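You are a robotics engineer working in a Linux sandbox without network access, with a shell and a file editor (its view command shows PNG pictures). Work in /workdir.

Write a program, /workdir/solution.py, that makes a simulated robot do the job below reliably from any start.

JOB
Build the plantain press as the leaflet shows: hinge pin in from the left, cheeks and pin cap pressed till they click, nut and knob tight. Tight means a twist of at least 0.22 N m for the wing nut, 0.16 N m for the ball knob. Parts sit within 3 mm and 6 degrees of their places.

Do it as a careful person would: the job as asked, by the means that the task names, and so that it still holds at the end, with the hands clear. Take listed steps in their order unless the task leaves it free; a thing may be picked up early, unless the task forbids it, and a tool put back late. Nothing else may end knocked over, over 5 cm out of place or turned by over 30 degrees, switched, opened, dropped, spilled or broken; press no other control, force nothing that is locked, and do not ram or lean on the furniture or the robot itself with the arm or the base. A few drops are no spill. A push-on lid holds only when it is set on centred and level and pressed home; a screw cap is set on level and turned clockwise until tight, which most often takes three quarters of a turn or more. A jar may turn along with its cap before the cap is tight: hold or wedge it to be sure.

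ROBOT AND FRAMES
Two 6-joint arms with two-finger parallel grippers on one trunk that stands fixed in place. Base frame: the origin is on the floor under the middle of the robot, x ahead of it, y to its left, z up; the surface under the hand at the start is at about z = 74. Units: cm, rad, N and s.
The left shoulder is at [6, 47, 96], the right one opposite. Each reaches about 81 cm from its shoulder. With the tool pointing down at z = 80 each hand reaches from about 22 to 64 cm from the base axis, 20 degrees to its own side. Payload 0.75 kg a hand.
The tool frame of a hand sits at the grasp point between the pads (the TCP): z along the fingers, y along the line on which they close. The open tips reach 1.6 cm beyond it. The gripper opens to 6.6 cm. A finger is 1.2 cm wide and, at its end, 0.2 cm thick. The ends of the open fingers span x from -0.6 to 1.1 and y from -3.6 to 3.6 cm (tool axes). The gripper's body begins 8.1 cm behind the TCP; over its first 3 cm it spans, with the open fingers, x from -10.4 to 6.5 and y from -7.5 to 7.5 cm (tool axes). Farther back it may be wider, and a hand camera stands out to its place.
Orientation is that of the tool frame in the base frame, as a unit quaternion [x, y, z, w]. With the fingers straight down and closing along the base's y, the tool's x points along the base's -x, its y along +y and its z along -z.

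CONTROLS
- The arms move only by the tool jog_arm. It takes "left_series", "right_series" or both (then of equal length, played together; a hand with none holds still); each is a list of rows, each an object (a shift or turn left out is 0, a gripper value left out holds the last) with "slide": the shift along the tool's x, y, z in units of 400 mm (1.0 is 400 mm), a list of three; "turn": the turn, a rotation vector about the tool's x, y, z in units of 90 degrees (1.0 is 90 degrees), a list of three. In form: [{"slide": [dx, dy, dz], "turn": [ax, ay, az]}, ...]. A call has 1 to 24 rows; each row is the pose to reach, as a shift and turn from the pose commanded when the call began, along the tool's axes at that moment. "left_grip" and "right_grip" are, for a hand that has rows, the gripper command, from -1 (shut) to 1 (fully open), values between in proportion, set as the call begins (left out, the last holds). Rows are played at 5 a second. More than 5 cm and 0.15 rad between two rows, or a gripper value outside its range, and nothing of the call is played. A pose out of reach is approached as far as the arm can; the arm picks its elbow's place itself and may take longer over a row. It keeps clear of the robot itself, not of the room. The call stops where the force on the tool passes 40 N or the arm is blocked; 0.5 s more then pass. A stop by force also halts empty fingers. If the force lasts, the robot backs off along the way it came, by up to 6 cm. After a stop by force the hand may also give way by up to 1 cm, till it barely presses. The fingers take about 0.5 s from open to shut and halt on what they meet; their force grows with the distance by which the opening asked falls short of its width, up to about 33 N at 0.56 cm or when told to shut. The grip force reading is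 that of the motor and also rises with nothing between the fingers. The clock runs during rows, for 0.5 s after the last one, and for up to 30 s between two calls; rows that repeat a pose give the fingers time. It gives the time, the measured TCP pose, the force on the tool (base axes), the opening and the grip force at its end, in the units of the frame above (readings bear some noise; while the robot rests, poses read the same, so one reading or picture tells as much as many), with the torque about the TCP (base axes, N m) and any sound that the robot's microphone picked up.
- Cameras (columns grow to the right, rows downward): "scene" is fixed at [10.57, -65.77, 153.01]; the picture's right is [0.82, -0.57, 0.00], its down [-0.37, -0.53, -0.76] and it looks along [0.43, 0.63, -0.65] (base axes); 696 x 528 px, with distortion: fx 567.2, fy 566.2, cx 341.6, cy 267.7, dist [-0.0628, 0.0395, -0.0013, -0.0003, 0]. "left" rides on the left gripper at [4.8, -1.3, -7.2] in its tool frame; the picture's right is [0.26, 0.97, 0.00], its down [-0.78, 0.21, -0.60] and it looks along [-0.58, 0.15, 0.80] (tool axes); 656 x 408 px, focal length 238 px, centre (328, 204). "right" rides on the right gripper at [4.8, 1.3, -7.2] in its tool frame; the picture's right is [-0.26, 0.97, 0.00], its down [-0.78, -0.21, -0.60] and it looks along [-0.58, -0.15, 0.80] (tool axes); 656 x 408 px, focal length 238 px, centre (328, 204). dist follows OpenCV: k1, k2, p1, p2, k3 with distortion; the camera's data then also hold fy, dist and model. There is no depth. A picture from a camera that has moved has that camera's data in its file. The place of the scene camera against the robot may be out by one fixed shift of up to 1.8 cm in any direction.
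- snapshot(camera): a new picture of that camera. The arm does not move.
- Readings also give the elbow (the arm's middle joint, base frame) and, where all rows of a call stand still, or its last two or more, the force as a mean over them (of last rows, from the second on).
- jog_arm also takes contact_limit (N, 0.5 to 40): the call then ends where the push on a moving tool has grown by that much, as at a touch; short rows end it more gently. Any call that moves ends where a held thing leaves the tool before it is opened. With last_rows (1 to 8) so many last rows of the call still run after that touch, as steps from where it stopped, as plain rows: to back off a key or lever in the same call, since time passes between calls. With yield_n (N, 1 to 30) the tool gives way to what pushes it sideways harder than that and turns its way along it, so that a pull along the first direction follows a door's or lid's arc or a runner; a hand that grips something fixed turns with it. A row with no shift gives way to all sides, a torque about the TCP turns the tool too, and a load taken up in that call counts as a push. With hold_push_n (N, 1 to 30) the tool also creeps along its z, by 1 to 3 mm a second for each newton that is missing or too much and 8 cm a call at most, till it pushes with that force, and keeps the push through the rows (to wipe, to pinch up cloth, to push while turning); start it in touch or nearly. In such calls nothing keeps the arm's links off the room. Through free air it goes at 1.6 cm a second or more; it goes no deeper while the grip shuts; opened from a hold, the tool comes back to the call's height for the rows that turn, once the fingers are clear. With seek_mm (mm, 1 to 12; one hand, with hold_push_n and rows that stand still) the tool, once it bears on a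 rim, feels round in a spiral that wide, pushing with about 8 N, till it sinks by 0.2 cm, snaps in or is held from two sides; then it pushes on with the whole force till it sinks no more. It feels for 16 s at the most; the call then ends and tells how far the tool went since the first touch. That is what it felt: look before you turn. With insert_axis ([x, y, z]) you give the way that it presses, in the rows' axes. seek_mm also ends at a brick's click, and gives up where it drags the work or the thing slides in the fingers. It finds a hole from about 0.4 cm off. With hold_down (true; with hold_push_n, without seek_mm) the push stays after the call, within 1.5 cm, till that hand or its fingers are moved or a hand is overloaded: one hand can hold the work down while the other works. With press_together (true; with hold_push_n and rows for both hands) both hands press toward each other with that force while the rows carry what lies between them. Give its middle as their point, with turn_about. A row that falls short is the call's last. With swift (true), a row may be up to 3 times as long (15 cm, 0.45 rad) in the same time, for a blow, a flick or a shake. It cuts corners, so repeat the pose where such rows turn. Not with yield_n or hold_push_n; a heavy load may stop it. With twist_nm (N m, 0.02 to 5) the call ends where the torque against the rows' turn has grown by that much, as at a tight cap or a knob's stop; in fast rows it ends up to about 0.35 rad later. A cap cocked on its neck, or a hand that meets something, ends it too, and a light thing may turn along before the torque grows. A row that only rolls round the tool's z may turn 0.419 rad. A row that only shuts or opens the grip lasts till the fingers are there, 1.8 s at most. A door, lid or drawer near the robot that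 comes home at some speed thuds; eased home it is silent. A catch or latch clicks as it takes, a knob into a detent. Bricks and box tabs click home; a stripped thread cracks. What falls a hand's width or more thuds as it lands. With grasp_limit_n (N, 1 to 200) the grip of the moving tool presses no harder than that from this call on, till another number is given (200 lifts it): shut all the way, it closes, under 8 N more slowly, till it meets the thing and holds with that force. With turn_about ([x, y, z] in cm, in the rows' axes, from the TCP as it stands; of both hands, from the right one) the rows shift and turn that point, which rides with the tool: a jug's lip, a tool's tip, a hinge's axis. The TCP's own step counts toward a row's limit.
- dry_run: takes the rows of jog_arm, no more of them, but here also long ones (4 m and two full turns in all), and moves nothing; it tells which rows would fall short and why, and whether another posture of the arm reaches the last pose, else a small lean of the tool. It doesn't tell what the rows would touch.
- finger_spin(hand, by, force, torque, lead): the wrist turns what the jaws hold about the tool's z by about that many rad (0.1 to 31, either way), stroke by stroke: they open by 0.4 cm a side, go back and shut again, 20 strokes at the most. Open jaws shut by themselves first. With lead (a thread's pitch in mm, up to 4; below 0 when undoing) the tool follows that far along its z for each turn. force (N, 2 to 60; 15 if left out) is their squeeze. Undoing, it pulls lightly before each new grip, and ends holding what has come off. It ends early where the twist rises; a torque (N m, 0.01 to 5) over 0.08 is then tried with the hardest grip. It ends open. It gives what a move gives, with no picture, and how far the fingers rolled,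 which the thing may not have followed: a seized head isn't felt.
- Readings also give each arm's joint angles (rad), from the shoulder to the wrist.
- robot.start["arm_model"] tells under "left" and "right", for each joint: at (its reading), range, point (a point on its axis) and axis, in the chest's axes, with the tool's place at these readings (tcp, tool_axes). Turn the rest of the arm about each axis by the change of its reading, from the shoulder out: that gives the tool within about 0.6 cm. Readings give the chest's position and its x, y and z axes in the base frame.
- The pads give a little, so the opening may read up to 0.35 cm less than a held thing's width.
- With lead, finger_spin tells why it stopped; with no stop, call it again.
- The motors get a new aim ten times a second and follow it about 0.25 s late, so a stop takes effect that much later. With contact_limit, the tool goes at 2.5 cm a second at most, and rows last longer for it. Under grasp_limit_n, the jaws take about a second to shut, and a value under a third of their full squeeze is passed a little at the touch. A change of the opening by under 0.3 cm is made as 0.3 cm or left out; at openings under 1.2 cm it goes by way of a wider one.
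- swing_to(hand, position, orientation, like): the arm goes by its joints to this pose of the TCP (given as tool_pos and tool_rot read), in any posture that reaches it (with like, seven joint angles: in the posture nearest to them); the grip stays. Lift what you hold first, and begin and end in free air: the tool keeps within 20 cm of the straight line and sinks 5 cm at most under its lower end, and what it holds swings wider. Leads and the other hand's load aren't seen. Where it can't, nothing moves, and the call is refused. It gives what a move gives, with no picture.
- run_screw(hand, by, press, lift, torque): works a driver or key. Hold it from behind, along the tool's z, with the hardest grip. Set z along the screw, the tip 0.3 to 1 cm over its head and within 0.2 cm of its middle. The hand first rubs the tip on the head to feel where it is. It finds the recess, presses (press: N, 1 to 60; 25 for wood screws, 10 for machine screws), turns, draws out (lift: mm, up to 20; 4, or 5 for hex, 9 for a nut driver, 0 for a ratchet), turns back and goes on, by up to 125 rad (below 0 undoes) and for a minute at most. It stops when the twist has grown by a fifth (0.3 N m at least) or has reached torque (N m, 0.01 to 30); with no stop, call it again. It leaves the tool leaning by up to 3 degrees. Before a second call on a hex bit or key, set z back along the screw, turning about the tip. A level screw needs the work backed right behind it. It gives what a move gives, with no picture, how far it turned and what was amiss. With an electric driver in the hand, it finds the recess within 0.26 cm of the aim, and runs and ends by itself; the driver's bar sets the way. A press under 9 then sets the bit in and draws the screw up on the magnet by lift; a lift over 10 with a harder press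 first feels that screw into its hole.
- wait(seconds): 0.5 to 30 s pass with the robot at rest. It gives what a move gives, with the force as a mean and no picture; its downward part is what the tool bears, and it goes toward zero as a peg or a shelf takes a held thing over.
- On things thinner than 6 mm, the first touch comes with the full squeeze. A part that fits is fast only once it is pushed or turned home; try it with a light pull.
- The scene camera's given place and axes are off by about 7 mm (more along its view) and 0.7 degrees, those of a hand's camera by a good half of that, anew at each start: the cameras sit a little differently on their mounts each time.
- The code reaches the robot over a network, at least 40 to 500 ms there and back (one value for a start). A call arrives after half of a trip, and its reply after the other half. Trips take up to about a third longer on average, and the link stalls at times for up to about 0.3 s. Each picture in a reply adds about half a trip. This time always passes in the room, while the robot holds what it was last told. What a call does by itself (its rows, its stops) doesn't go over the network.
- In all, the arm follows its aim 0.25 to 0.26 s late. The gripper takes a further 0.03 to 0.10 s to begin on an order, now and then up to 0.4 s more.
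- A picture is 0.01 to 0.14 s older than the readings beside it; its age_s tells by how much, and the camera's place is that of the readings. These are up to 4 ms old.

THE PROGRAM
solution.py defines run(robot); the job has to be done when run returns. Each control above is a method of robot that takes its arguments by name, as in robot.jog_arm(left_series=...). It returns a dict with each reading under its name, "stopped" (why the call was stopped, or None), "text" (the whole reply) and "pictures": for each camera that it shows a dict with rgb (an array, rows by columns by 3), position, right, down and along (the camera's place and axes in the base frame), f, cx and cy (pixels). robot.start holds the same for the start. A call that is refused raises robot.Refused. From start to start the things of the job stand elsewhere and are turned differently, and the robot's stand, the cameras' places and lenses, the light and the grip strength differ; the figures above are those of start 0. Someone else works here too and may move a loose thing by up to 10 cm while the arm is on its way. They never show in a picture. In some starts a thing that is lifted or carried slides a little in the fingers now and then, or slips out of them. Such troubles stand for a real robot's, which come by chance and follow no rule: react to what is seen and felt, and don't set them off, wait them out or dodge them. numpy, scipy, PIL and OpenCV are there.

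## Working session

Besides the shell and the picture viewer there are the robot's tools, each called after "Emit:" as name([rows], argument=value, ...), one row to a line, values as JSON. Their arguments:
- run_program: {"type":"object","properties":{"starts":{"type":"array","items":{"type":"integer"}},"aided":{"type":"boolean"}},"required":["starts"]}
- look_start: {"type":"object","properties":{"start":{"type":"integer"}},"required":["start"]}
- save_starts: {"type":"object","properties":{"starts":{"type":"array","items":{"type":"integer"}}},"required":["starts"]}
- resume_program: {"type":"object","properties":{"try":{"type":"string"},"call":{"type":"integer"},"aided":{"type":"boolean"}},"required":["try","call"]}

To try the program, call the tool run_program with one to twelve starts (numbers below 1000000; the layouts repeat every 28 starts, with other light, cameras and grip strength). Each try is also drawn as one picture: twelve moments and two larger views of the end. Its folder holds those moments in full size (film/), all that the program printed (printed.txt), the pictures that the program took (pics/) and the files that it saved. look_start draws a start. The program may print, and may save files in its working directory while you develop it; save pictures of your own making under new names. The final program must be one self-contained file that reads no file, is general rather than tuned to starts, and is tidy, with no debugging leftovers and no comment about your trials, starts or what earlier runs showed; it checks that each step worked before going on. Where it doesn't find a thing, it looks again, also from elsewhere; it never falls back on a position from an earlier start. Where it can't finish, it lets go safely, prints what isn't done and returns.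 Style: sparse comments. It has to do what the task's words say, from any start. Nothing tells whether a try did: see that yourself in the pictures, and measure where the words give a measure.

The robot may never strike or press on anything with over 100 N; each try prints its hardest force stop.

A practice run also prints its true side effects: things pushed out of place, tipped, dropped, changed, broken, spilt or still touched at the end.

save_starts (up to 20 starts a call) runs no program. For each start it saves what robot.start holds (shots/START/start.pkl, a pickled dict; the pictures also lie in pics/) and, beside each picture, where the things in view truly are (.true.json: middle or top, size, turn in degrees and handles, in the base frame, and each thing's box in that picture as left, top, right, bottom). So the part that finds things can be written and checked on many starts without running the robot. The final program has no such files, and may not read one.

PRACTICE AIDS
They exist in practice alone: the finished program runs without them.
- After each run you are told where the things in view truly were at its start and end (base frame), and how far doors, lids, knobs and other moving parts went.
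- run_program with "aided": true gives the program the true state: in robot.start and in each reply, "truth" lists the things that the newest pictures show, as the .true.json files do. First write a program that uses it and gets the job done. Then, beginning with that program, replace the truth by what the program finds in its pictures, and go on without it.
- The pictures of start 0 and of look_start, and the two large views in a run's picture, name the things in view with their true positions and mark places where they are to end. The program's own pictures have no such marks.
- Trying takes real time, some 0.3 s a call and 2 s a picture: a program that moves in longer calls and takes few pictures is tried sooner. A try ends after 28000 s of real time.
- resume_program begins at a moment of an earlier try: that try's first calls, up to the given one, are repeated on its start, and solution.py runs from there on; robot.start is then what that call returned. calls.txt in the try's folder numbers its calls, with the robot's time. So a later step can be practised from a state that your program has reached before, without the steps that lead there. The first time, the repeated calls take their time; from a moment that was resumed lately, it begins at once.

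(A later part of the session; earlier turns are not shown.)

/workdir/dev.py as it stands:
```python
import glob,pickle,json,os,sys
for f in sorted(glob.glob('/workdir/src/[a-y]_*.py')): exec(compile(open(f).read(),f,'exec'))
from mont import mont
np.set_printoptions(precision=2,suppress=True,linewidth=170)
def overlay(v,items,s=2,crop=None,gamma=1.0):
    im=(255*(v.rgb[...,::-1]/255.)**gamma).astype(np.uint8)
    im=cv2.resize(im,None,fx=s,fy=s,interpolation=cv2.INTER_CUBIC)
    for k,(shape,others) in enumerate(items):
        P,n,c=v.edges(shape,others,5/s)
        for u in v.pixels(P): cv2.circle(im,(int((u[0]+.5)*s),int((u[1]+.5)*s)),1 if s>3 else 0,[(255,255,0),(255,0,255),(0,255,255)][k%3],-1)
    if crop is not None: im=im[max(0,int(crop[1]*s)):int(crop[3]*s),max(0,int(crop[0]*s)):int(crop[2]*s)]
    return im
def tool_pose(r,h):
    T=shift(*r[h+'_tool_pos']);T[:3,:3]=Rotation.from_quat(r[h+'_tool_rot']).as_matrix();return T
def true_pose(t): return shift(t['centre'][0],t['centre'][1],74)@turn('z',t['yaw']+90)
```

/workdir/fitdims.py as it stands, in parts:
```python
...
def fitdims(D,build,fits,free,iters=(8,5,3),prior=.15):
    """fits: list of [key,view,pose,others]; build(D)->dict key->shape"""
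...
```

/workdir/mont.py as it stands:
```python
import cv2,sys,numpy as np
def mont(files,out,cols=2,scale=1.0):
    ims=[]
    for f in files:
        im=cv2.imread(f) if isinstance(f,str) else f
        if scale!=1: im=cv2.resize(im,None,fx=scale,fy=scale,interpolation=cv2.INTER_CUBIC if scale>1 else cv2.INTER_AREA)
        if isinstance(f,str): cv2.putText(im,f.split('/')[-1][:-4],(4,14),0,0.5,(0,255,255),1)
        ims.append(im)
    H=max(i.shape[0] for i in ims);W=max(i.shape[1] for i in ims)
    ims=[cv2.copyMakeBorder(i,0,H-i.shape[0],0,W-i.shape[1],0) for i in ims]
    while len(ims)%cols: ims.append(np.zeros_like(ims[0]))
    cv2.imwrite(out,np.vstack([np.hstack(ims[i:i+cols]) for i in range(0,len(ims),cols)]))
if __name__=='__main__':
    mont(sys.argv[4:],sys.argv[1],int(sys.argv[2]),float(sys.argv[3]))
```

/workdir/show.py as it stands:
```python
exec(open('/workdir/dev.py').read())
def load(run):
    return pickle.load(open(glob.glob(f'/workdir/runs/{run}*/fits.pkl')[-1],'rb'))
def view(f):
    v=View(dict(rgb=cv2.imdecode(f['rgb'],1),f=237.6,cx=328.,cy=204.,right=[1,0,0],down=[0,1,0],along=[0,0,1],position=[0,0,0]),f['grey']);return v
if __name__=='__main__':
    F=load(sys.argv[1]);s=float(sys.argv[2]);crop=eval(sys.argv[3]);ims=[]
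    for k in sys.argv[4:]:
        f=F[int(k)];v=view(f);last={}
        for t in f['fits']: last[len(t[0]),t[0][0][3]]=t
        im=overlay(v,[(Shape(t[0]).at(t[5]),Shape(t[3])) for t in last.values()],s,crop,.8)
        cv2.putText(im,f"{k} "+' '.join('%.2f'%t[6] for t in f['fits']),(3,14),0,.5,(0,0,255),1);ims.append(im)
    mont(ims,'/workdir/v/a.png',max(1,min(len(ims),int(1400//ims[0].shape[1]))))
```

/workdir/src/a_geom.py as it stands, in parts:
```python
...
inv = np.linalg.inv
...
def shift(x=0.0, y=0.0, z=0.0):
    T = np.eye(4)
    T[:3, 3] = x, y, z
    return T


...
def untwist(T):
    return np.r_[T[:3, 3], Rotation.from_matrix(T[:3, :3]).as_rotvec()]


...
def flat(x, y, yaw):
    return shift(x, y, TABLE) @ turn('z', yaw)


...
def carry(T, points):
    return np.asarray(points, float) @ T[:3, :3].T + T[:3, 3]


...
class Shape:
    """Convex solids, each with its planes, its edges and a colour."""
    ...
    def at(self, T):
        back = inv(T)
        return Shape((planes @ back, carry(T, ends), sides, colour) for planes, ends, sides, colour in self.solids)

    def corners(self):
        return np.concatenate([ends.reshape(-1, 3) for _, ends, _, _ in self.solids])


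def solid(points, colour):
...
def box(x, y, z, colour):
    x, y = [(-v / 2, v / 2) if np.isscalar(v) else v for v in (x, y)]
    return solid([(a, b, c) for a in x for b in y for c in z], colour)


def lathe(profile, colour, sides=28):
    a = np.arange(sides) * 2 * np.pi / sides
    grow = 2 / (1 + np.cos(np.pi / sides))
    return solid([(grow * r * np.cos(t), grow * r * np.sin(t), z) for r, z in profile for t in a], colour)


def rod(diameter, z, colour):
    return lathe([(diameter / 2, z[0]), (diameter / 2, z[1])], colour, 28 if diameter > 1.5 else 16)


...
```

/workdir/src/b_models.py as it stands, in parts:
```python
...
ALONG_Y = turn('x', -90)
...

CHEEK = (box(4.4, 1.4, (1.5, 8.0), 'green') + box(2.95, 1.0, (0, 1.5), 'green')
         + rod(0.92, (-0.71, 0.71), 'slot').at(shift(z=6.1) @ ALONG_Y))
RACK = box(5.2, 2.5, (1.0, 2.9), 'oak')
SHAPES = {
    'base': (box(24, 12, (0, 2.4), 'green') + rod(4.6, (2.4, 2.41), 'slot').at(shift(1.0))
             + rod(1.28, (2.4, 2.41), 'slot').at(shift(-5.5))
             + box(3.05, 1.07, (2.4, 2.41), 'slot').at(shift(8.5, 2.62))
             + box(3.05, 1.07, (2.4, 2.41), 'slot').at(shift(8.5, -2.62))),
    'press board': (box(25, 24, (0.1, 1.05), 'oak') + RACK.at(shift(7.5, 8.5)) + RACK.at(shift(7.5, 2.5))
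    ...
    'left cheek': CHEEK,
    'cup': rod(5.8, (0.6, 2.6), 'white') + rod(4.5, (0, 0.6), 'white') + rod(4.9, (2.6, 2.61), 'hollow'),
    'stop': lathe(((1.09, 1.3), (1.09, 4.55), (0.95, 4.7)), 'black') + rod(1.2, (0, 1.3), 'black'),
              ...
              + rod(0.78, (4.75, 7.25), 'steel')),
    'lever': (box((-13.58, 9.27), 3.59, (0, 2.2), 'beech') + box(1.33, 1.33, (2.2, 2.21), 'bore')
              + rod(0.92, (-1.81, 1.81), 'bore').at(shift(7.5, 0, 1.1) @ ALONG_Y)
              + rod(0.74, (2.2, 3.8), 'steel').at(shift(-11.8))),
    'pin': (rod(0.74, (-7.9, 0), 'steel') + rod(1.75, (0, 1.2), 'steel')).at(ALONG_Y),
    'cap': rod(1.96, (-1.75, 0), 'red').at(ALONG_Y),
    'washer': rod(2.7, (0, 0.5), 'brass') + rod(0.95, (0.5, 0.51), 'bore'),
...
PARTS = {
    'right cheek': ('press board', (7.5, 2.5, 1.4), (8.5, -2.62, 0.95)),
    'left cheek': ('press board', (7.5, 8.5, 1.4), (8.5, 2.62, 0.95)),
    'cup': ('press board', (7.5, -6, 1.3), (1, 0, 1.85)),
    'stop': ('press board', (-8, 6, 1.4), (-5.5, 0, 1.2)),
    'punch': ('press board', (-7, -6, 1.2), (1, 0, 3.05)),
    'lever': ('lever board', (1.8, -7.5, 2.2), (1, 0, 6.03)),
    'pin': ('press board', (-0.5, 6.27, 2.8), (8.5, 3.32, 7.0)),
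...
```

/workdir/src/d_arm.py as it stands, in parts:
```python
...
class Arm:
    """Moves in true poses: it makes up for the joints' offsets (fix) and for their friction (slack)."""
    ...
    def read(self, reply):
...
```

View /workdir/v/a1.png

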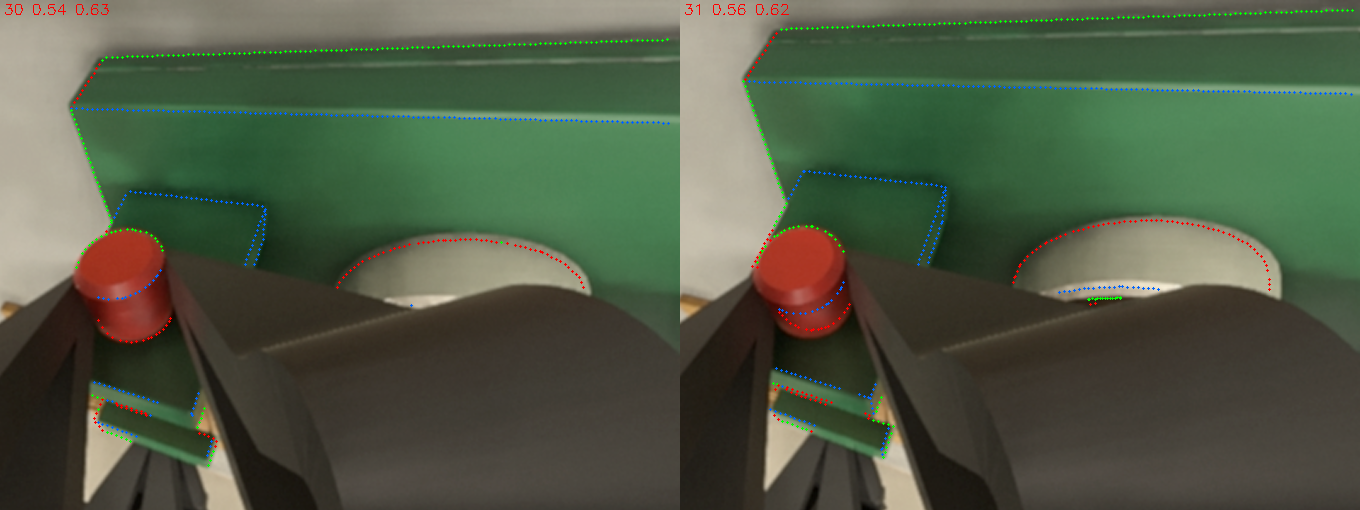

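View /workdir/v/a.png

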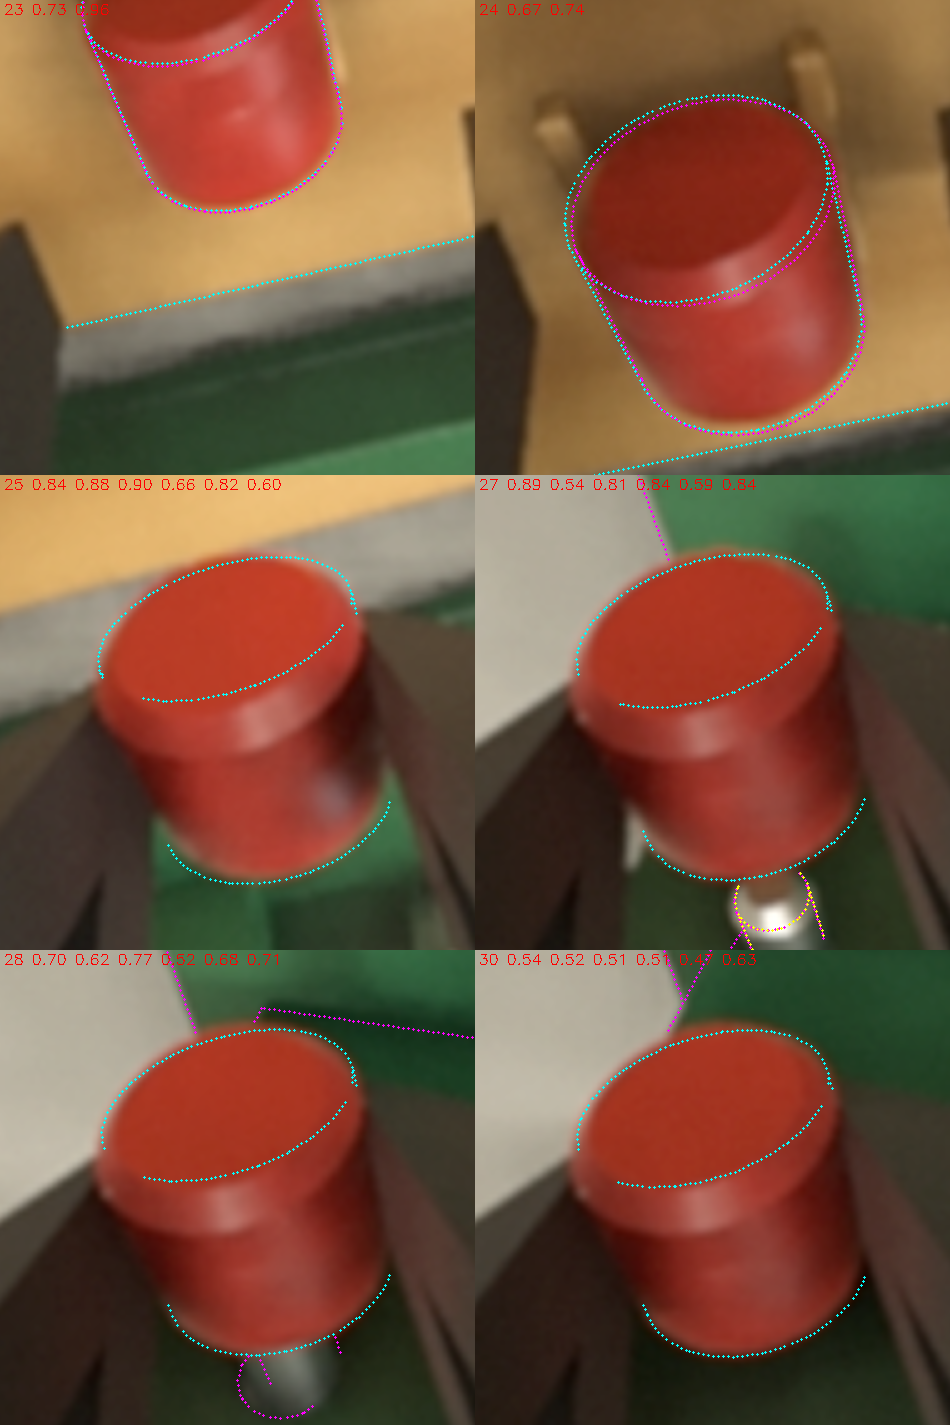

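```bash
cd /workdir && cut -c1-150 runs/034_start0/notes.txt | sed -n 43,62p | grep hold; python3 - <<'E'
exec(open('/workdir/dev.py').read())
c,d,arms=pickle.load(open('runs/034_start0/ck_cap_on.pkl','rb'))
def dg(T):
    v=untwist(T);return np.r_[v[:3],np.degrees(v[3:])]
for p,(h,T) in d['sits'].items(): print(p,h,dg(shift(*-np.array(PARTS[p][2 if h=='base' else 1]))@T))
print(np.degrees(d['state'][:6]),d['state'][6:9],np.degrees(d['state'][9:15]),d['state'][15:])
for a in arms: print(dg(a['mount']))
E
python3 tr.py 2>/dev/null | head -20; cat tr.py | head -20
```

```text
[351 625s v25] hold 0.88 7 1.9 [ 0.09 -0.03  0.17  0.1   2.04  0.34]
[353 631s v26] hold 0.95 1 1.9 [ 0.07 -0.01  0.23  0.08  2.43  0.24]
[355 634s v27] hold 0.86 7 1.9 [ 0.07 -0.01  0.23  0.07  2.62  0.17]
[357 637s v28] hold 0.71 7 1.9 [ 0.08 -0.    0.24 -0.    3.   -0.02]
[365 650s v29] hold 0.71 7 1.9 [ 0.08 -0.    0.25 -0.06  4.46 -0.19]
[367 653s v30] hold 0.52 7 1.9 [ 0.08  0.    0.25 -0.07  3.61 -0.18]
washer lever board [0. 0. 0. 0. 0. 0.]
nut lever board [0. 0. 0. 0. 0. 0.]
knob lever board [0. 0. 0. 0. 0. 0.]
right cheek base [ 0.07 -0.02  0.14  0.09  0.13  0.07]
left cheek base [ 0.11 -0.07  0.14 -0.04  0.06 -0.33]
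cup base [ -0.02  -0.07   0.06  -0.57  -0.49 -19.97]
stop base [  0.01  -0.     0.11  -0.17  -0.53 -59.99]
punch base [  0.05  -0.12   0.09  -0.19  -0.17 -89.9 ]
lever base [-0.01 -0.06  0.02  0.11 -0.09  0.04]
pin base [-0.02  0.06  0.02 -0.31  0.   -0.64]
[ 0.06 -0.23  0.42 -0.07 -3.04 -2.01] [-0.17 -0.22  0.  ] [-0.84 -0.97  0.87  0.39  1.31  2.17] [  0.16   0.26  -0.1   37.59  10.32  -0.38  52.93  35.78   1.03  49.19 -10.39  -3.26]
[  4.94  -1.72  -8.04 -31.31 -23.89  72.78]
[  4.69   1.04  -7.09 -25.89 -33.47 100.77]
0 ('press b', [58.1, 11.1, 75.2], -87.0) ('press b', [52.5, 36.0, 75.4], -89.0) ('lever b', [49.1, -9.7, 75.4], -92.0) [39.01, 25.44, 100.48] [27.79, -7.83, 104.22] 96.02
1 ('press b', [55.8, 9.7, 75.2], -88.0) ('press b', [55.0, 36.7, 75.4], -77.0) ('lever b', [55.7, -16.6, 75.4], -103.0) [31.13, 16.93, 105.48] [34.14, -8.67, 100.54] 96.01
2 ('press b', [54.3, 10.0, 75.2], -97.0) ('press b', [56.6, 35.6, 75.4], -110.0) ('lever b', [59.0, -14.9, 75.4], -89.0) [34.64, 23.54, 107.73] [34.32, -7.87, 97.45] 95.99
3 ('press b', [51.7, 8.9, 75.2], -89.0) ('lever b', [53.1, -15.4, 75.4], -69.0) [30.91, 73.15, 97.07] [33.87, -9.53, 103.21] 96.0
4 ('press b', [52.0, 10.4, 75.2], -97.0) ('press b', [54.4, 37.4, 75.4], -102.0) ('lever b', [53.4, -12.0, 75.4], -89.0) [35.71, 21.69, 106.26] [27.35, -9.39, 107.35] 95.99
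5 ('press b', [60.1, 11.0, 75.2], -93.0) ('lever b', [53.2, -15.1, 75.4], -82.0) [29.97, 74.33, 106.76] [34.17, -8.49, 98.85] 96.0
6 ('press b', [55.7, 11.4, 75.2], -96.0) ('press b', [51.0, 34.1, 75.4], -84.0) ('lever b', [50.0, -14.4, 75.4], -80.0) [35.05, 22.78, 100.08] [34.37, -7.65, 98.92] 96.0
7 ('press b', [54.7, 7.5, 75.2], -92.0) ('press b', [58.4, 32.0, 75.4], -74.0) ('lever b', [54.8, -16.8, 75.4], -106.0) [35.13, 22.75, 105.9] [32.73, -13.21, 103.16] 95.99
8 ('press b', [57.8, 11.0, 75.2], -87.0) ('press b', [47.4, 35.4, 75.4], -84.0) ('lever b', [53.7, -11.3, 75.4], -84.0) [37.66, 18.06, 101.03] [34.51, -7.1, 100.47] 96.0
9 ('press b', [55.2, 8.9, 75.2], -89.0) ('lever b', [51.9, -16.0, 75.4], -117.0) [30.02, 74.15, 103.5] [27.83, -7.76, 107.2] 95.99
10 ('press b', [54.9, 12.4, 75.2], -88.0) ('press b', [52.6, 35.7, 75.4], -81.0) ('lever b', [51.0, -13.3, 75.4], -66.0) [35.32, 22.32, 99.52] [33.15, -12.12, 101.07] 96.0
11 ('press b', [52.1, 11.1, 75.2], -82.0) ('press b', [54.2, 34.7, 75.4], -90.0) ('lever b', [53.9, -10.8, 75.4], -92.0) [34.06, 24.3, 107.22] [34.62, -6.31, 102.1] 96.0
12 ('press b', [52.2, 8.7, 75.2], -98.0) ('press b', [48.8, 35.4, 75.4], -100.0) ('lever b', [56.7, -13.6, 75.4], -88.0) [35.61, 21.95, 102.0] [33.41, -11.12, 99.5] 96.0
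13 ('press b', [52.4, 11.5, 75.2], -93.0) ('press b', [48.3, 34.0, 75.4], -81.0) ('lever b', [56.0, -15.1, 75.4], -101.0) [41.37, 29.08, 99.18] [28.0, -6.99, 104.72] 96.01
14 ('press b', [53.7, 12.0, 75.2], -93.0) ('press b', [50.6, 35.8, 75.4], -89.0) ('lever b', [46.8, -13.2, 75.4], -103.0) [30.79, 17.46, 106.83] [34.16, -8.68, 99.82] 95.99
15 ('press b', [56.0, 9.6, 75.2], -96.0) ('press b', [55.4, 36.5, 75.4], -115.0) ('lever b', [50.3, -14.7, 75.4], -107.0) [45.85, 33.97, 98.34] [33.06, -12.28, 104.36] 96.0
16 ('press b', [51.6, 9.9, 75.2], -87.0) ('press b', [53.2, 35.5, 75.4], -74.0) ('lever b', [50.2, -14.7, 75.4], -109.0) [31.27, 16.66, 105.59] [27.37, -9.38, 107.08] 95.98
17 ('press b', [54.0, 11.7, 75.2], -92.0) ('press b', [59.6, 36.4, 75.4], -74.0) ('lever b', [51.9, -15.7, 75.4], -104.0) [36.0, 21.25, 100.86] [34.33, -7.76, 97.97] 96.02
18 ('press b', [51.4, 9.4, 75.2], -102.0) ('press b', [48.4, 34.5, 75.4], -91.0) ('lever b', [49.2, -14.1, 75.4], -92.0) [36.84, 19.56, 99.47] [34.33, -7.69, 98.51] 95.99
19 ('press b', [52.3, 8.9, 75.2], -88.0) ('press b', [48.3, 33.9, 75.4], -110.0) ('lever b', [46.3, -14.2, 75.4], -82.0) [37.57, 18.11, 97.55] [27.65, -8.3, 107.65] 96.01
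import json,pickle,numpy as np
def truth(i):
    T={}
    for c in ['scene','left','right']:
        for t in json.load(open(f'shots/{i}/pics/000_{c}.true.json'))['things']:
            k=t['name']
            l=T.setdefault(k,[])
            if not any(np.allclose(u['centre'],t['centre']) for u in l): l.append(t)
    return T
if __name__=='__main__':
    for i in range(28):
        T=truth(i); d=pickle.load(open(f'shots/{i}/start.pkl','rb'))
        print(i,*[(k[:7],T[k][0]['centre'],T[k][0]['yaw']) for k in ['press base','press board','lever board'] if k in T],d['left_tool_pos'],d['right_tool_pos'],d['chest position'][2])
    for board,names in [('press board',['lever stop','cup mould','punch','hinge pin','hinge cheek']),('lever board',['press lever','thick washer','pin cap','wing nut','ball knob'])]:
        for n in names:
            A=[]
            for i in range(28):
                T=truth(i)
                if board not in T: continue
                b=T[board][0]; a=np.radians(b['yaw']+90); R=np.array([[np.cos(a),-np.sin(a)],[np.sin(a),np.cos(a)]])
```

```bash
cd /workdir && python3 show.py 034 5 "(290,20,450,170)" 19 && cp v/a.png v/a1.png; python3 show.py 034 5 "(270,0,450,150)" 31 && cp v/a.png v/a2.png; python3 -c "
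import cv2,numpy as np
a=cv2.imread('v/a1.png');b=cv2.imread('v/a2.png');cv2.imwrite('v/a.png',np.hstack([a,b]))"; cat fitdims.py | head -60
```

```text
from scipy.spatial import cKDTree
def fitdims(D,build,fits,free,iters=(8,5,3),prior=.15):
    """fits: list of [key,view,pose,others]; build(D)->dict key->shape"""
    for reach in iters:
        M=build(D);Mp={k:build({**D,k:D[k]+.02}) for k in free}
        n=len(free);H=np.zeros((n,n));g=np.zeros(n);rs=[]
        for f in fits:
            key,v,P,F=f[:4]
            P,sc,cov=v.fit(M[key],P,F,[1,1,1,3,3,3],4);f[2]=P
            pts,nor,col=v.edges(M[key].at(P),F,3);uv=v.pixels(pts)
            if len(pts)<10: continue
            place,score=v.profile(uv,nor,col,reach+2)
            w=score*np.exp(-.5*(place/(reach/2.5))**2);k=w.argmax(1);j=np.arange(len(k));r=place[j,k];w=w[j,k];w=w/(w+.1)
            pull=v.f/pts[:,2:]*np.c_[nor,-(nor*pts[:,:2]).sum(1)/pts[:,2]]@P[:3,:3]
            Jp=np.c_[pull,np.cross(carry(inv(P),pts),pull)];loc=carry(inv(P),pts)
            J=np.zeros((len(pts),n))
            if 'near' not in locals() or True:
                E0=np.concatenate([s[1] for s in M[key].solids]);d=E0[:,1]-E0[:,0]
                t=np.clip(((loc[:,None]-E0[:,0])*d).sum(-1)/(d*d).sum(1),0,1)
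                e=norm(loc[:,None]-E0[:,0]-t[...,None]*d,axis=-1).argmin(1);t=t[j,e][:,None]
            for i,name in enumerate(free):
                mv=[]
                for s0,s1 in zip(M[key].solids,Mp[name][key].solids):
                    a=s0[1].reshape(-1,3);b=s1[1].reshape(-1,3)
                    if a.shape==b.shape and abs(a-b).max()<1e-9: mv.append(np.zeros_like(s0[1]));continue
                    ub=np.unique(b.round(6),axis=0)
                    if np.ptp(a,axis=0).min()<.05: dd=(b.mean(0)-a.mean(0))
                    else: dd=0
                    mv.append((ub[cKDTree(ub).query(a+dd)[1]]-a).reshape(-1,2,3))
                mv=np.concatenate(mv)[e]/.02
                J[:,i]=((mv[:,0]*(1-t)+mv[:,1]*t)*pull).sum(1)
            A=Jp.T@(Jp*w[:,None])+np.eye(6)*1e-3;B=Jp.T@(J*w[:,None])
            H+=J.T@(J*w[:,None])-B.T@np.linalg.solve(A,B);g+=J.T@(w*r)-B.T@np.linalg.solve(A,Jp.T@(w*r));rs.append(r[w>.5])
        H=H/4+np.eye(n)/prior**2;d=np.linalg.solve(H,g/4)
        for k,x in zip(free,d): D[k]=float(D[k]+x)
        print('median',np.median(abs(np.concatenate(rs))))
    print(', '.join(f'{k}={D[k]:.2f}({100*s:.0f})' for k,s in zip(free,np.sqrt(np.diag(inv(H))))))
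    return D
```

View /workdir/v/a.png

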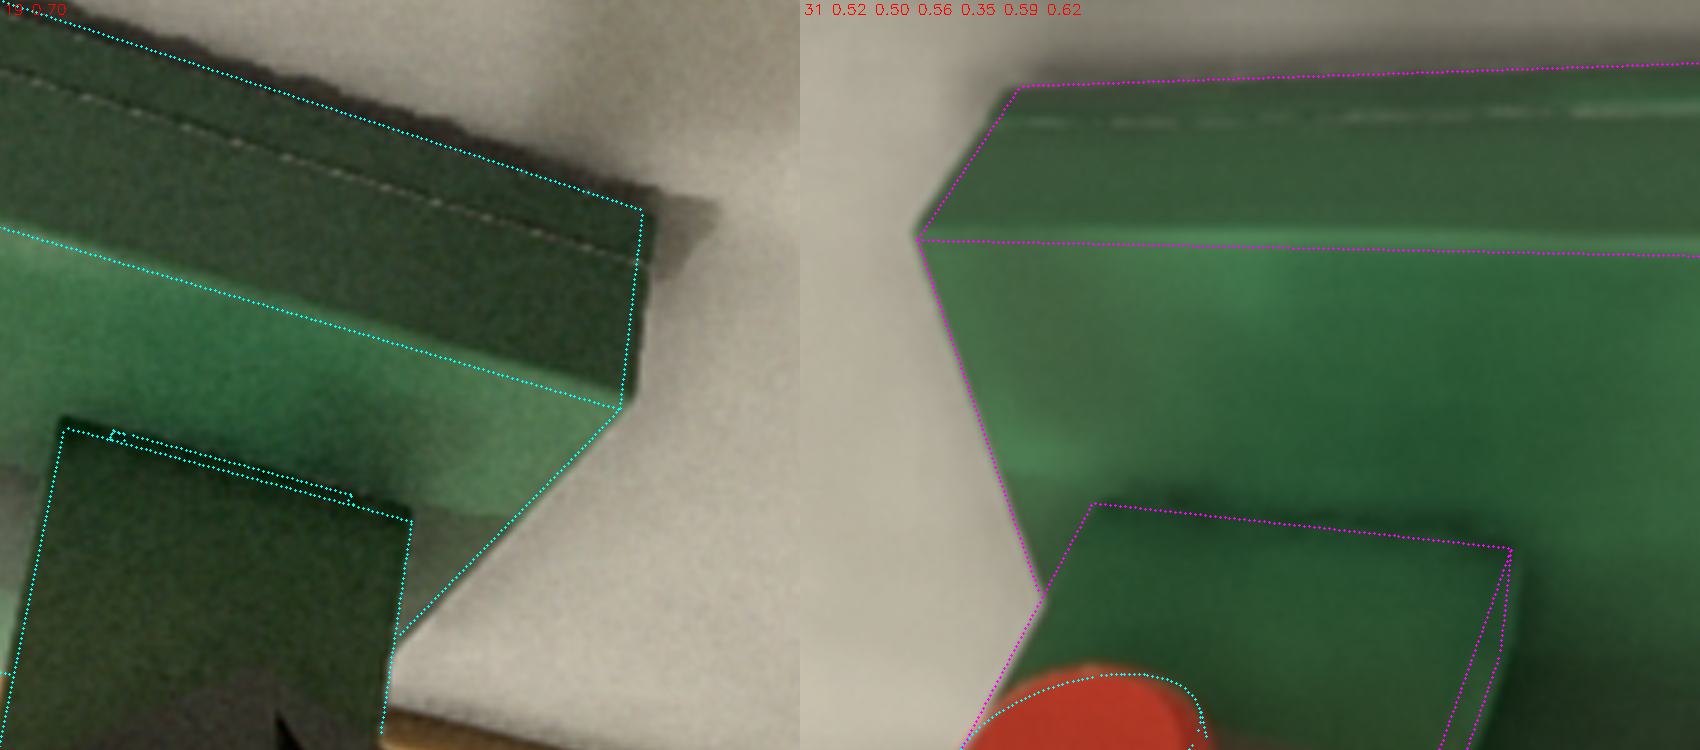

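```bash
cd /workdir && sed -i 's/P,sc,cov=v.fit(M\[key\],P,F,\[1,1,1,3,3,3\],4)/P,sc,cov=v.fit(M[key],P,spreads(.5,2),F,4)/' fitdims.py && cat > fd2.py <<'E'
exec(open('/workdir/show.py').read().split("if __name__")[0]);exec(open('fitdims.py').read())
def bevel(x,y,z,c,col,k=1.4):
    return solid([(a*(x/2-i),b*(y/2-i),h) for a in (-1,1) for b in (-1,1) for i,h in ((0,z[0]),(0,z[1]-c),(k*c,z[1]))],col)
def build(D):
    g=type('D',(),D)
    base=(bevel(g.L,g.W,(g.z0,2.4),g.c,'green')+rod(g.rec,(2.4,2.41),'slot').at(shift(1.0))+rod(1.28,(2.4,2.41),'slot').at(shift(-5.5))
      +box(3.05,1.07,(2.4,2.41),'slot').at(shift(g.cx,g.cy))+box(3.05,1.07,(2.4,2.41),'slot').at(shift(g.cx,-g.cy)))
    cheek=box(g.cw,g.ct,(2.4,g.ch),'green')+rod(g.hd,(-g.ct/2-.01,g.ct/2+.01),'slot').at(shift(z=g.hz)@ALONG_Y)
    ch=base+cheek.at(shift(g.cx,g.cy))+cheek.at(shift(g.cx,-g.cy))
    cup=(rod(g.cupD,(2.4,g.cupH),'white')+rod(g.cupd,(g.cupH,g.cupH+.01),'hollow')).at(shift(1+g.cupx,g.cupy))
    stop=lathe(((g.sR,2.4),(g.sR,g.sH-.15),(g.sR-.14,g.sH)),'black').at(shift(-5.5))
    punch=(rod(g.pD,(g.p1,g.p2),'beech')+rod(3.4,(3,g.p1),'beech')+box(1.2,1.2,(g.p2,g.p3),'steel')+rod(g.sD,(g.p3,g.p4),'steel')).at(shift(1+g.px,g.py))
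    lever=(box((g.l0,g.l1),g.lw,(g.lz0,g.lz1),'beech')+box(1.33,1.33,(g.lz1,g.lz1+.01),'bore')+rod(.74,(g.lz1,g.lz2),'steel').at(shift(g.kx))).at(shift(1+g.lx,g.ly))
    return {5:base,11:ch,14:ch+cup,16:ch+cup+stop,20:ch+cup+stop+punch,24:ch+cup+stop+punch+lever,26:ch+cup+stop+punch+lever+SHAPES['pin'].at(shift(g.cx,3.32,g.hz))}
D=dict(L=24,W=12,z0=0,c=.12,rec=4.6,cx=8.5,cy=2.62,cw=4.4,ct=1.4,ch=8.95,hd=.92,hz=7.05,cupD=5.8,cupH=4.42,cupd=4.9,cupx=0,cupy=0,sR=1.09,sH=5.85,pD=4.42,p1=4.4,p2=5.95,p3=7.7,p4=10.2,sD=.78,px=0,py=0,
 l0=-13.58,l1=9.27,lw=3.59,lz0=5.95,lz1=8.15,lz2=9.75,kx=-11.8,lx=0,ly=0)
fits=[]
for run,st in (('030',2),('031',1),('032',2),('033',8),('034',1)):
    for i,f in enumerate(load(run)):
        t=[t for t in f['fits'] if t[0][0][3]=='green' and len(t[0])>=5]
        if not t or i%st: continue
        t=t[-1];n=len(t[0])
        if n in (8,) or (n==11 and f['held']!='cup') or (run=='031' and n==24 and i<len(load(run))-2 and False): continue
        if n==24 and abs(Shape(t[0][20:21]).corners()[:,2].min()-6)>.5: continue
        if run=='034' and 18<=i<=20: continue
        fits.append([n,view(f),t[5],Shape(t[3]),run,i])
import collections;print(collections.Counter(f[0] for f in fits))
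fitdims(D,build,fits,[k for k in D if k not in ('lx',)],iters=(5,4,3,3))
E
time python3 fd2.py
```

```text
Counter({24: 27, 20: 17, 5: 8, 26: 8, 11: 3, 14: 3, 16: 3})
median 0.39023157209157944
median 0.2549699395895004
median 0.22797121107578278
median 0.21789614856243134
L=23.99(3), W=11.96(2), z0=0.17(1), c=0.07(1), rec=4.57(2), cx=8.51(1), cy=2.61(0), cw=4.33(1), ct=1.34(1), ch=8.97(1), hd=0.94(2), hz=7.04(2), cupD=5.84(1), cupH=4.35(1), cupd=4.94(1), cupx=0.03(1), cupy=-0.06(0), sR=1.08(0), sH=5.82(2), pD=4.46(1), p1=4.56(1), p2=5.89(1), p3=7.62(2), p4=10.12(2), sD=0.79(1), px=0.05(1), py=-0.10(1), l0=-13.57(3), l1=9.29(3), lw=3.66(1), lz0=5.90(1), lz1=8.06(1), lz2=9.69(2), kx=-11.85(2), ly=0.00(1)
real	0m29.966s
user	0m33.986s
sys	0m0.832s
```

```bash
cd /workdir && python3 - <<'E'
p='src/b_models.py';s=open(p).read()
s=s.replace("""CHEEK = (box(4.4, 1.4, (1.5, 8.0), 'green') + box(2.95, 1.0, (0, 1.5), 'green')
         + rod(0.92, (-0.71, 0.71), 'slot').at(shift(z=6.1) @ ALONG_Y))""","""CHEEK = (box(4.35, 1.36, (1.5, 8.03), 'green') + box(2.95, 1.0, (0, 1.5), 'green')
         + rod(0.92, (-0.69, 0.69), 'slot').at(shift(z=6.1) @ ALONG_Y))
PLINTH = solid([(a * (12 - inset), b * (5.98 - inset), z) for a in (-1, 1) for b in (-1, 1)
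                for inset, z in ((0, 0.17), (0, 2.33), (0.1, 2.4))], 'green')""")
s=s.replace("(box(24, 12, (0, 2.4), 'green') + rod(4.6","(PLINTH + rod(4.58")
s=s.replace("2.62","2.6").replace("0.95))","0.9))").replace("(1, 0, 1.85)","(1, 0, 1.8)").replace("(-5.5, 0, 1.2)","(-5.5, 0, 1.1)").replace("(1, 0, 3.05)","(1, 0, 2.9)").replace("(1, 0, 6.03)","(1, 0, 5.9)")
s=s.replace("3.32","3.3").replace("6.64","6.6")
s=s.replace("rod(5.8, (0.6, 2.6), 'white')","rod(5.82, (0.6, 2.57), 'white')").replace("rod(4.9, (2.6, 2.61), 'hollow')","rod(4.92, (2.57, 2.58), 'hollow')")
s=s.replace("3.59, (0, 2.2)","3.62, (0, 2.19)").replace("(-1.81, 1.81)","(-1.82, 1.82)").replace("box(1.33, 1.33, (2.2, 2.21)","box(1.33, 1.33, (2.19, 2.2)").replace("rod(0.74, (2.2, 3.8)","rod(0.76, (2.19, 3.8)")
s=s.replace("'cap': rod(1.96, (-1.75, 0), 'red').at(ALONG_Y)","'cap': lathe(((0.82, -1.8), (0.99, -1.55), (0.99, 0)), 'red').at(ALONG_Y)")
open(p,'w').write(s)
E
grep -n "PARTS = " -A 14 src/b_models.py; cat > t7.py <<'E'
exec(open('/workdir/show.py').read().split("if __name__")[0])
F=load('034');c,d,arms=pickle.load(open('runs/034_start0/ck_got_cap.pkl','rb'))
B=flat(*d['state'][24:27]);ims=[]
rails=sum((box((-8+s*1.1-.1,-8+s*1.1+.1),(6.7,8.3),(1.2,1.7),'oak') for s in (-1,1)),Shape())
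for k in (22,23,24,25):
    f=F[k];v=view(f);t=[t for t in f['fits'] if t[0][0][3]=='oak']
    P=t[-1][5] if t else inv(f['pose']@f['mount'])@B
    sh=rails+SHAPES['lever board']+sum((SHAPES[p].at(shift(*PARTS[p][1])) for p in ('washer','nut','knob','cap') if k<25 or p!='cap'),Shape())
    ims.append(overlay(v,[(sh.at(P),Shape())],2,(40,0,420,230),.9))
mont(ims,'v/a.png',2)
E
python3 t7.py
```

```text
59:PARTS = {
60-    'right cheek': ('press board', (7.5, 2.5, 1.4), (8.5, -2.6, 0.9)),
61-    'left cheek': ('press board', (7.5, 8.5, 1.4), (8.5, 2.6, 0.9)),
62-    'cup': ('press board', (7.5, -6, 1.3), (1, 0, 1.8)),
63-    'stop': ('press board', (-8, 6, 1.4), (-5.5, 0, 1.1)),
64-    'punch': ('press board', (-7, -6, 1.2), (1, 0, 2.9)),
65-    'lever': ('lever board', (1.8, -7.5, 2.2), (1, 0, 5.9)),
66-    'pin': ('press board', (-0.5, 6.27, 2.8), (8.5, 3.3, 7.0)),
67-    'cap': ('lever board', (-8, 8.4, 2.2), (8.5, -3.3, 7.0)),
68-    'washer': ('lever board', (-8, 1, 2.12), (1, 0, 8.1)),
69-    'nut': ('lever board', (0, 6, 1.2), (1, 0, 8.6)),
70-    'knob': ('lever board', (7.5, 4.5, 1.2), (-10.8, 0, 8.1)),
71-}
72-# Part: the part that it goes onto, and where on that one.
73-HOSTS = {'cap': ('pin', (0, -6.6, 0)), 'washer': ('punch', (0, 0, 5.2)), 'nut': ('punch', (0, 0, 5.7)),
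```

View /workdir/v/a.png

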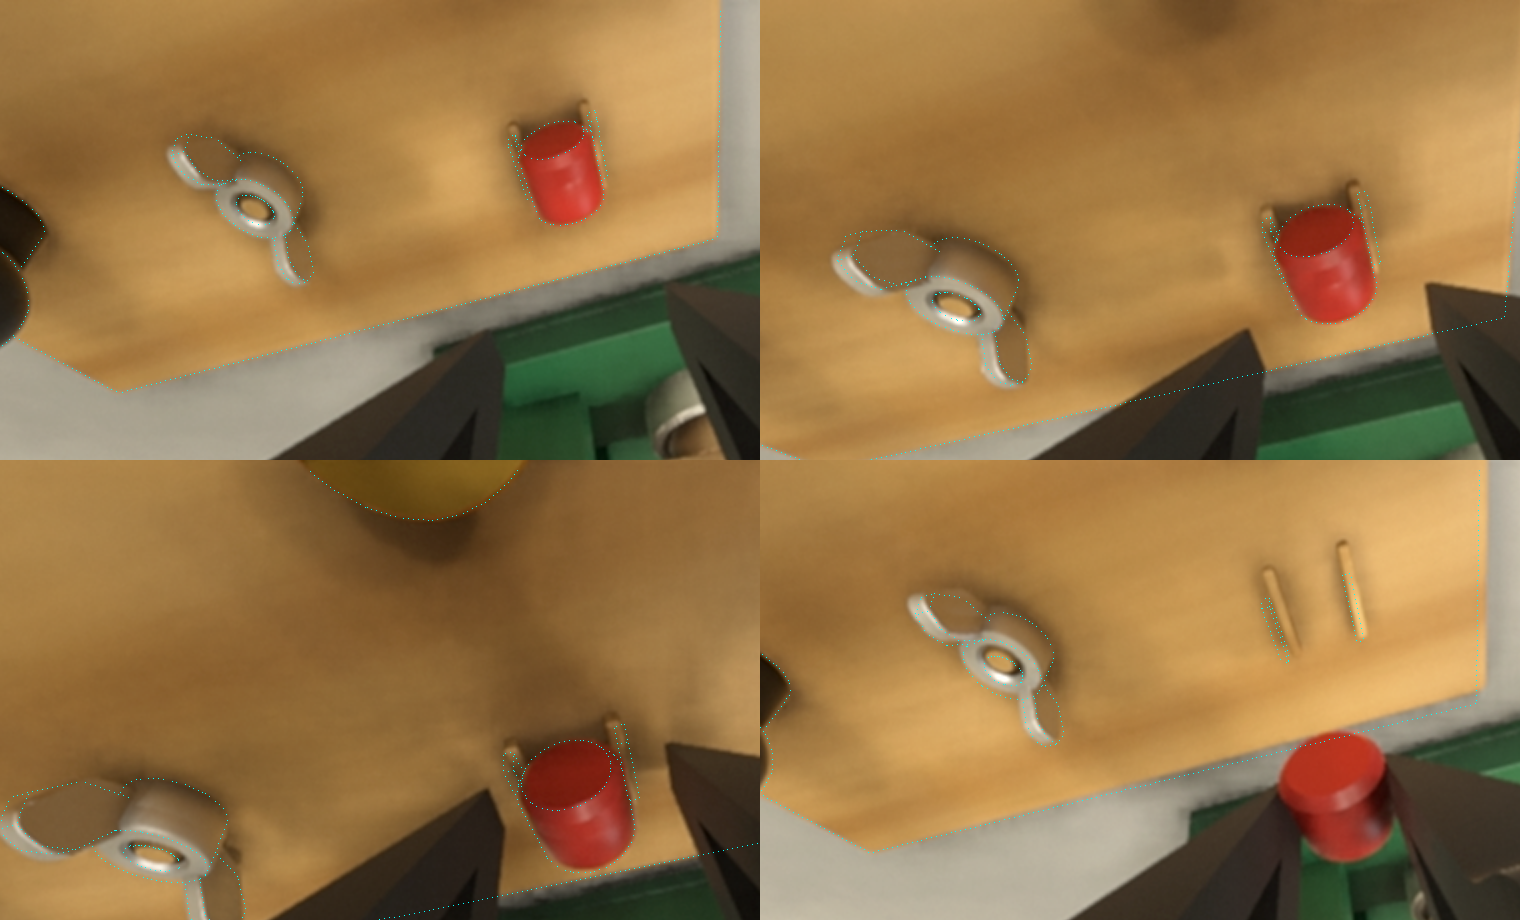

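```bash
cd /workdir && cat k5.py; cat > k6.py <<'E'
# k6.py run ck side call0 call1 point : track a tool point in the base frame
exec(open('/workdir/dev.py').read())
run,ck,side,c0,c1,pt=sys.argv[1:7];pt=eval(pt)
c,d,arms=pickle.load(open(glob.glob(f'runs/{run}*/ck_{ck}.pkl')[-1],'rb'))
a=Arm.__new__(Arm);a.__dict__.update(arms[side=='right']);B=flat(*d['state'][18:21])
for l in pickle.load(open(glob.glob(f'runs/{run}*/log.pkl')[-1],'rb')):
    if l['side']==side and int(c0)<=l['call']<=int(c1):
        P=lambda q:carry(inv(B)@a.true_pose(q,a.fix),pt)
        print(l['call'],len(l['aims']),P(l['q']),'aim',P(l['aims'][-1]-l['slack'][:,0]),'dq',(1e3*(l['q']-l['q0'])).round(),'lag',(1e3*(l['aims'][-1]-l['slack'][:,0]-l['q'])).round(),l['force'])
print(1e3*a.slack.T)
E
python3 k6.py 034 pin left 328 340 FRONT_CORNER
```

```text
import pickle,numpy as np,sys,glob
np.set_printoptions(precision=1,suppress=True,linewidth=190)
L=pickle.load(open(glob.glob(f'runs/{sys.argv[1]}*/log.pkl')[-1],'rb'))
for l in L:
    if int(sys.argv[2])<=l['call']<=int(sys.argv[3]):
        print(l['call'],len(l['aims']),'moved',(l['q']-l['q0'])*1e3,'lead',(l['aims'][max(-2,-len(l['aims']))]-l['q'])*1e3,'c',l['slack'][:,0]*1e3,'w',l['slack'][:,1]*1e3)
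329 4 [8.6  4.31 9.48] aim [8.46 4.35 9.51] dq [ 0.  1. -2. -1. -5.  3.] lag [-0. -1.  2.  1.  5. -3.] [ 4.54 -2.4  -0.41]
330 14 [8.51 6.04 6.98] aim [8.38 6.02 6.79] dq [ -77. -146.  494.  497. -466. -747.] lag [ 1.  3.  4.  6. -1. -6.] [-3.4  1.6  1.5]
332 4 [8.48 5.37 6.98] aim [8.43 5.36 6.74] dq [  9.  12. -14.  13.   9. -11.] lag [-2.  8. -3.  5.  5. -5.] [-2.2  1.1  0.3]
333 4 [8.49 5.45 6.74] aim [8.44 5.49 6.65] dq [-0.  4. -1. -3. -3. -5.] lag [ 0.  1.  1. -3. -1.  5.] [ 0.9 -0.2 -0.3]
334 4 [8.58 5.4  7.07] aim [8.51 5.43 7.05] dq [-0. -6. -1.  0.  1. -2.] lag [ 0. -1.  1. -4.  1.  2.] [-1.7  0.6 -0.7]
335 3 [8.47 5.33 6.95] aim [8.39 5.56 6.63] dq [-2.  7.  0. 13.  9.  2.] lag [-2.  3.  3. -5. -2.  4.] [-1.7 -0.1  1.3]
336 8 [9.03 5.1  6.67] aim [8.47 4.19 6.71] dq [  6.  13. -23. -15. -13.  31.] lag [20.  0.  1. 10. -3. -3.] [-3.9  5.2  0.5]
337 5 [9.07 5.1  6.7 ] aim [8.06 3.44 7.02] dq [-0. -0. -0.  2. -0. -2.] lag [35. -1. -3. 15.  6.  2.] [ 0.63  6.2  -1.1 ]
339 3 [9.08 5.08 6.7 ] aim [8.75 4.54 6.82] dq [ 1.  0. -0. -0. -1.  2.] lag [11. -0. -1.  6.  3. -2.] [ 0.41  2.78 -0.52]
[[  1.72 -20.19  -7.63   5.67  -1.15  -1.49]
 [  5.81  13.27   7.84   1.99   3.08   6.57]]
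```

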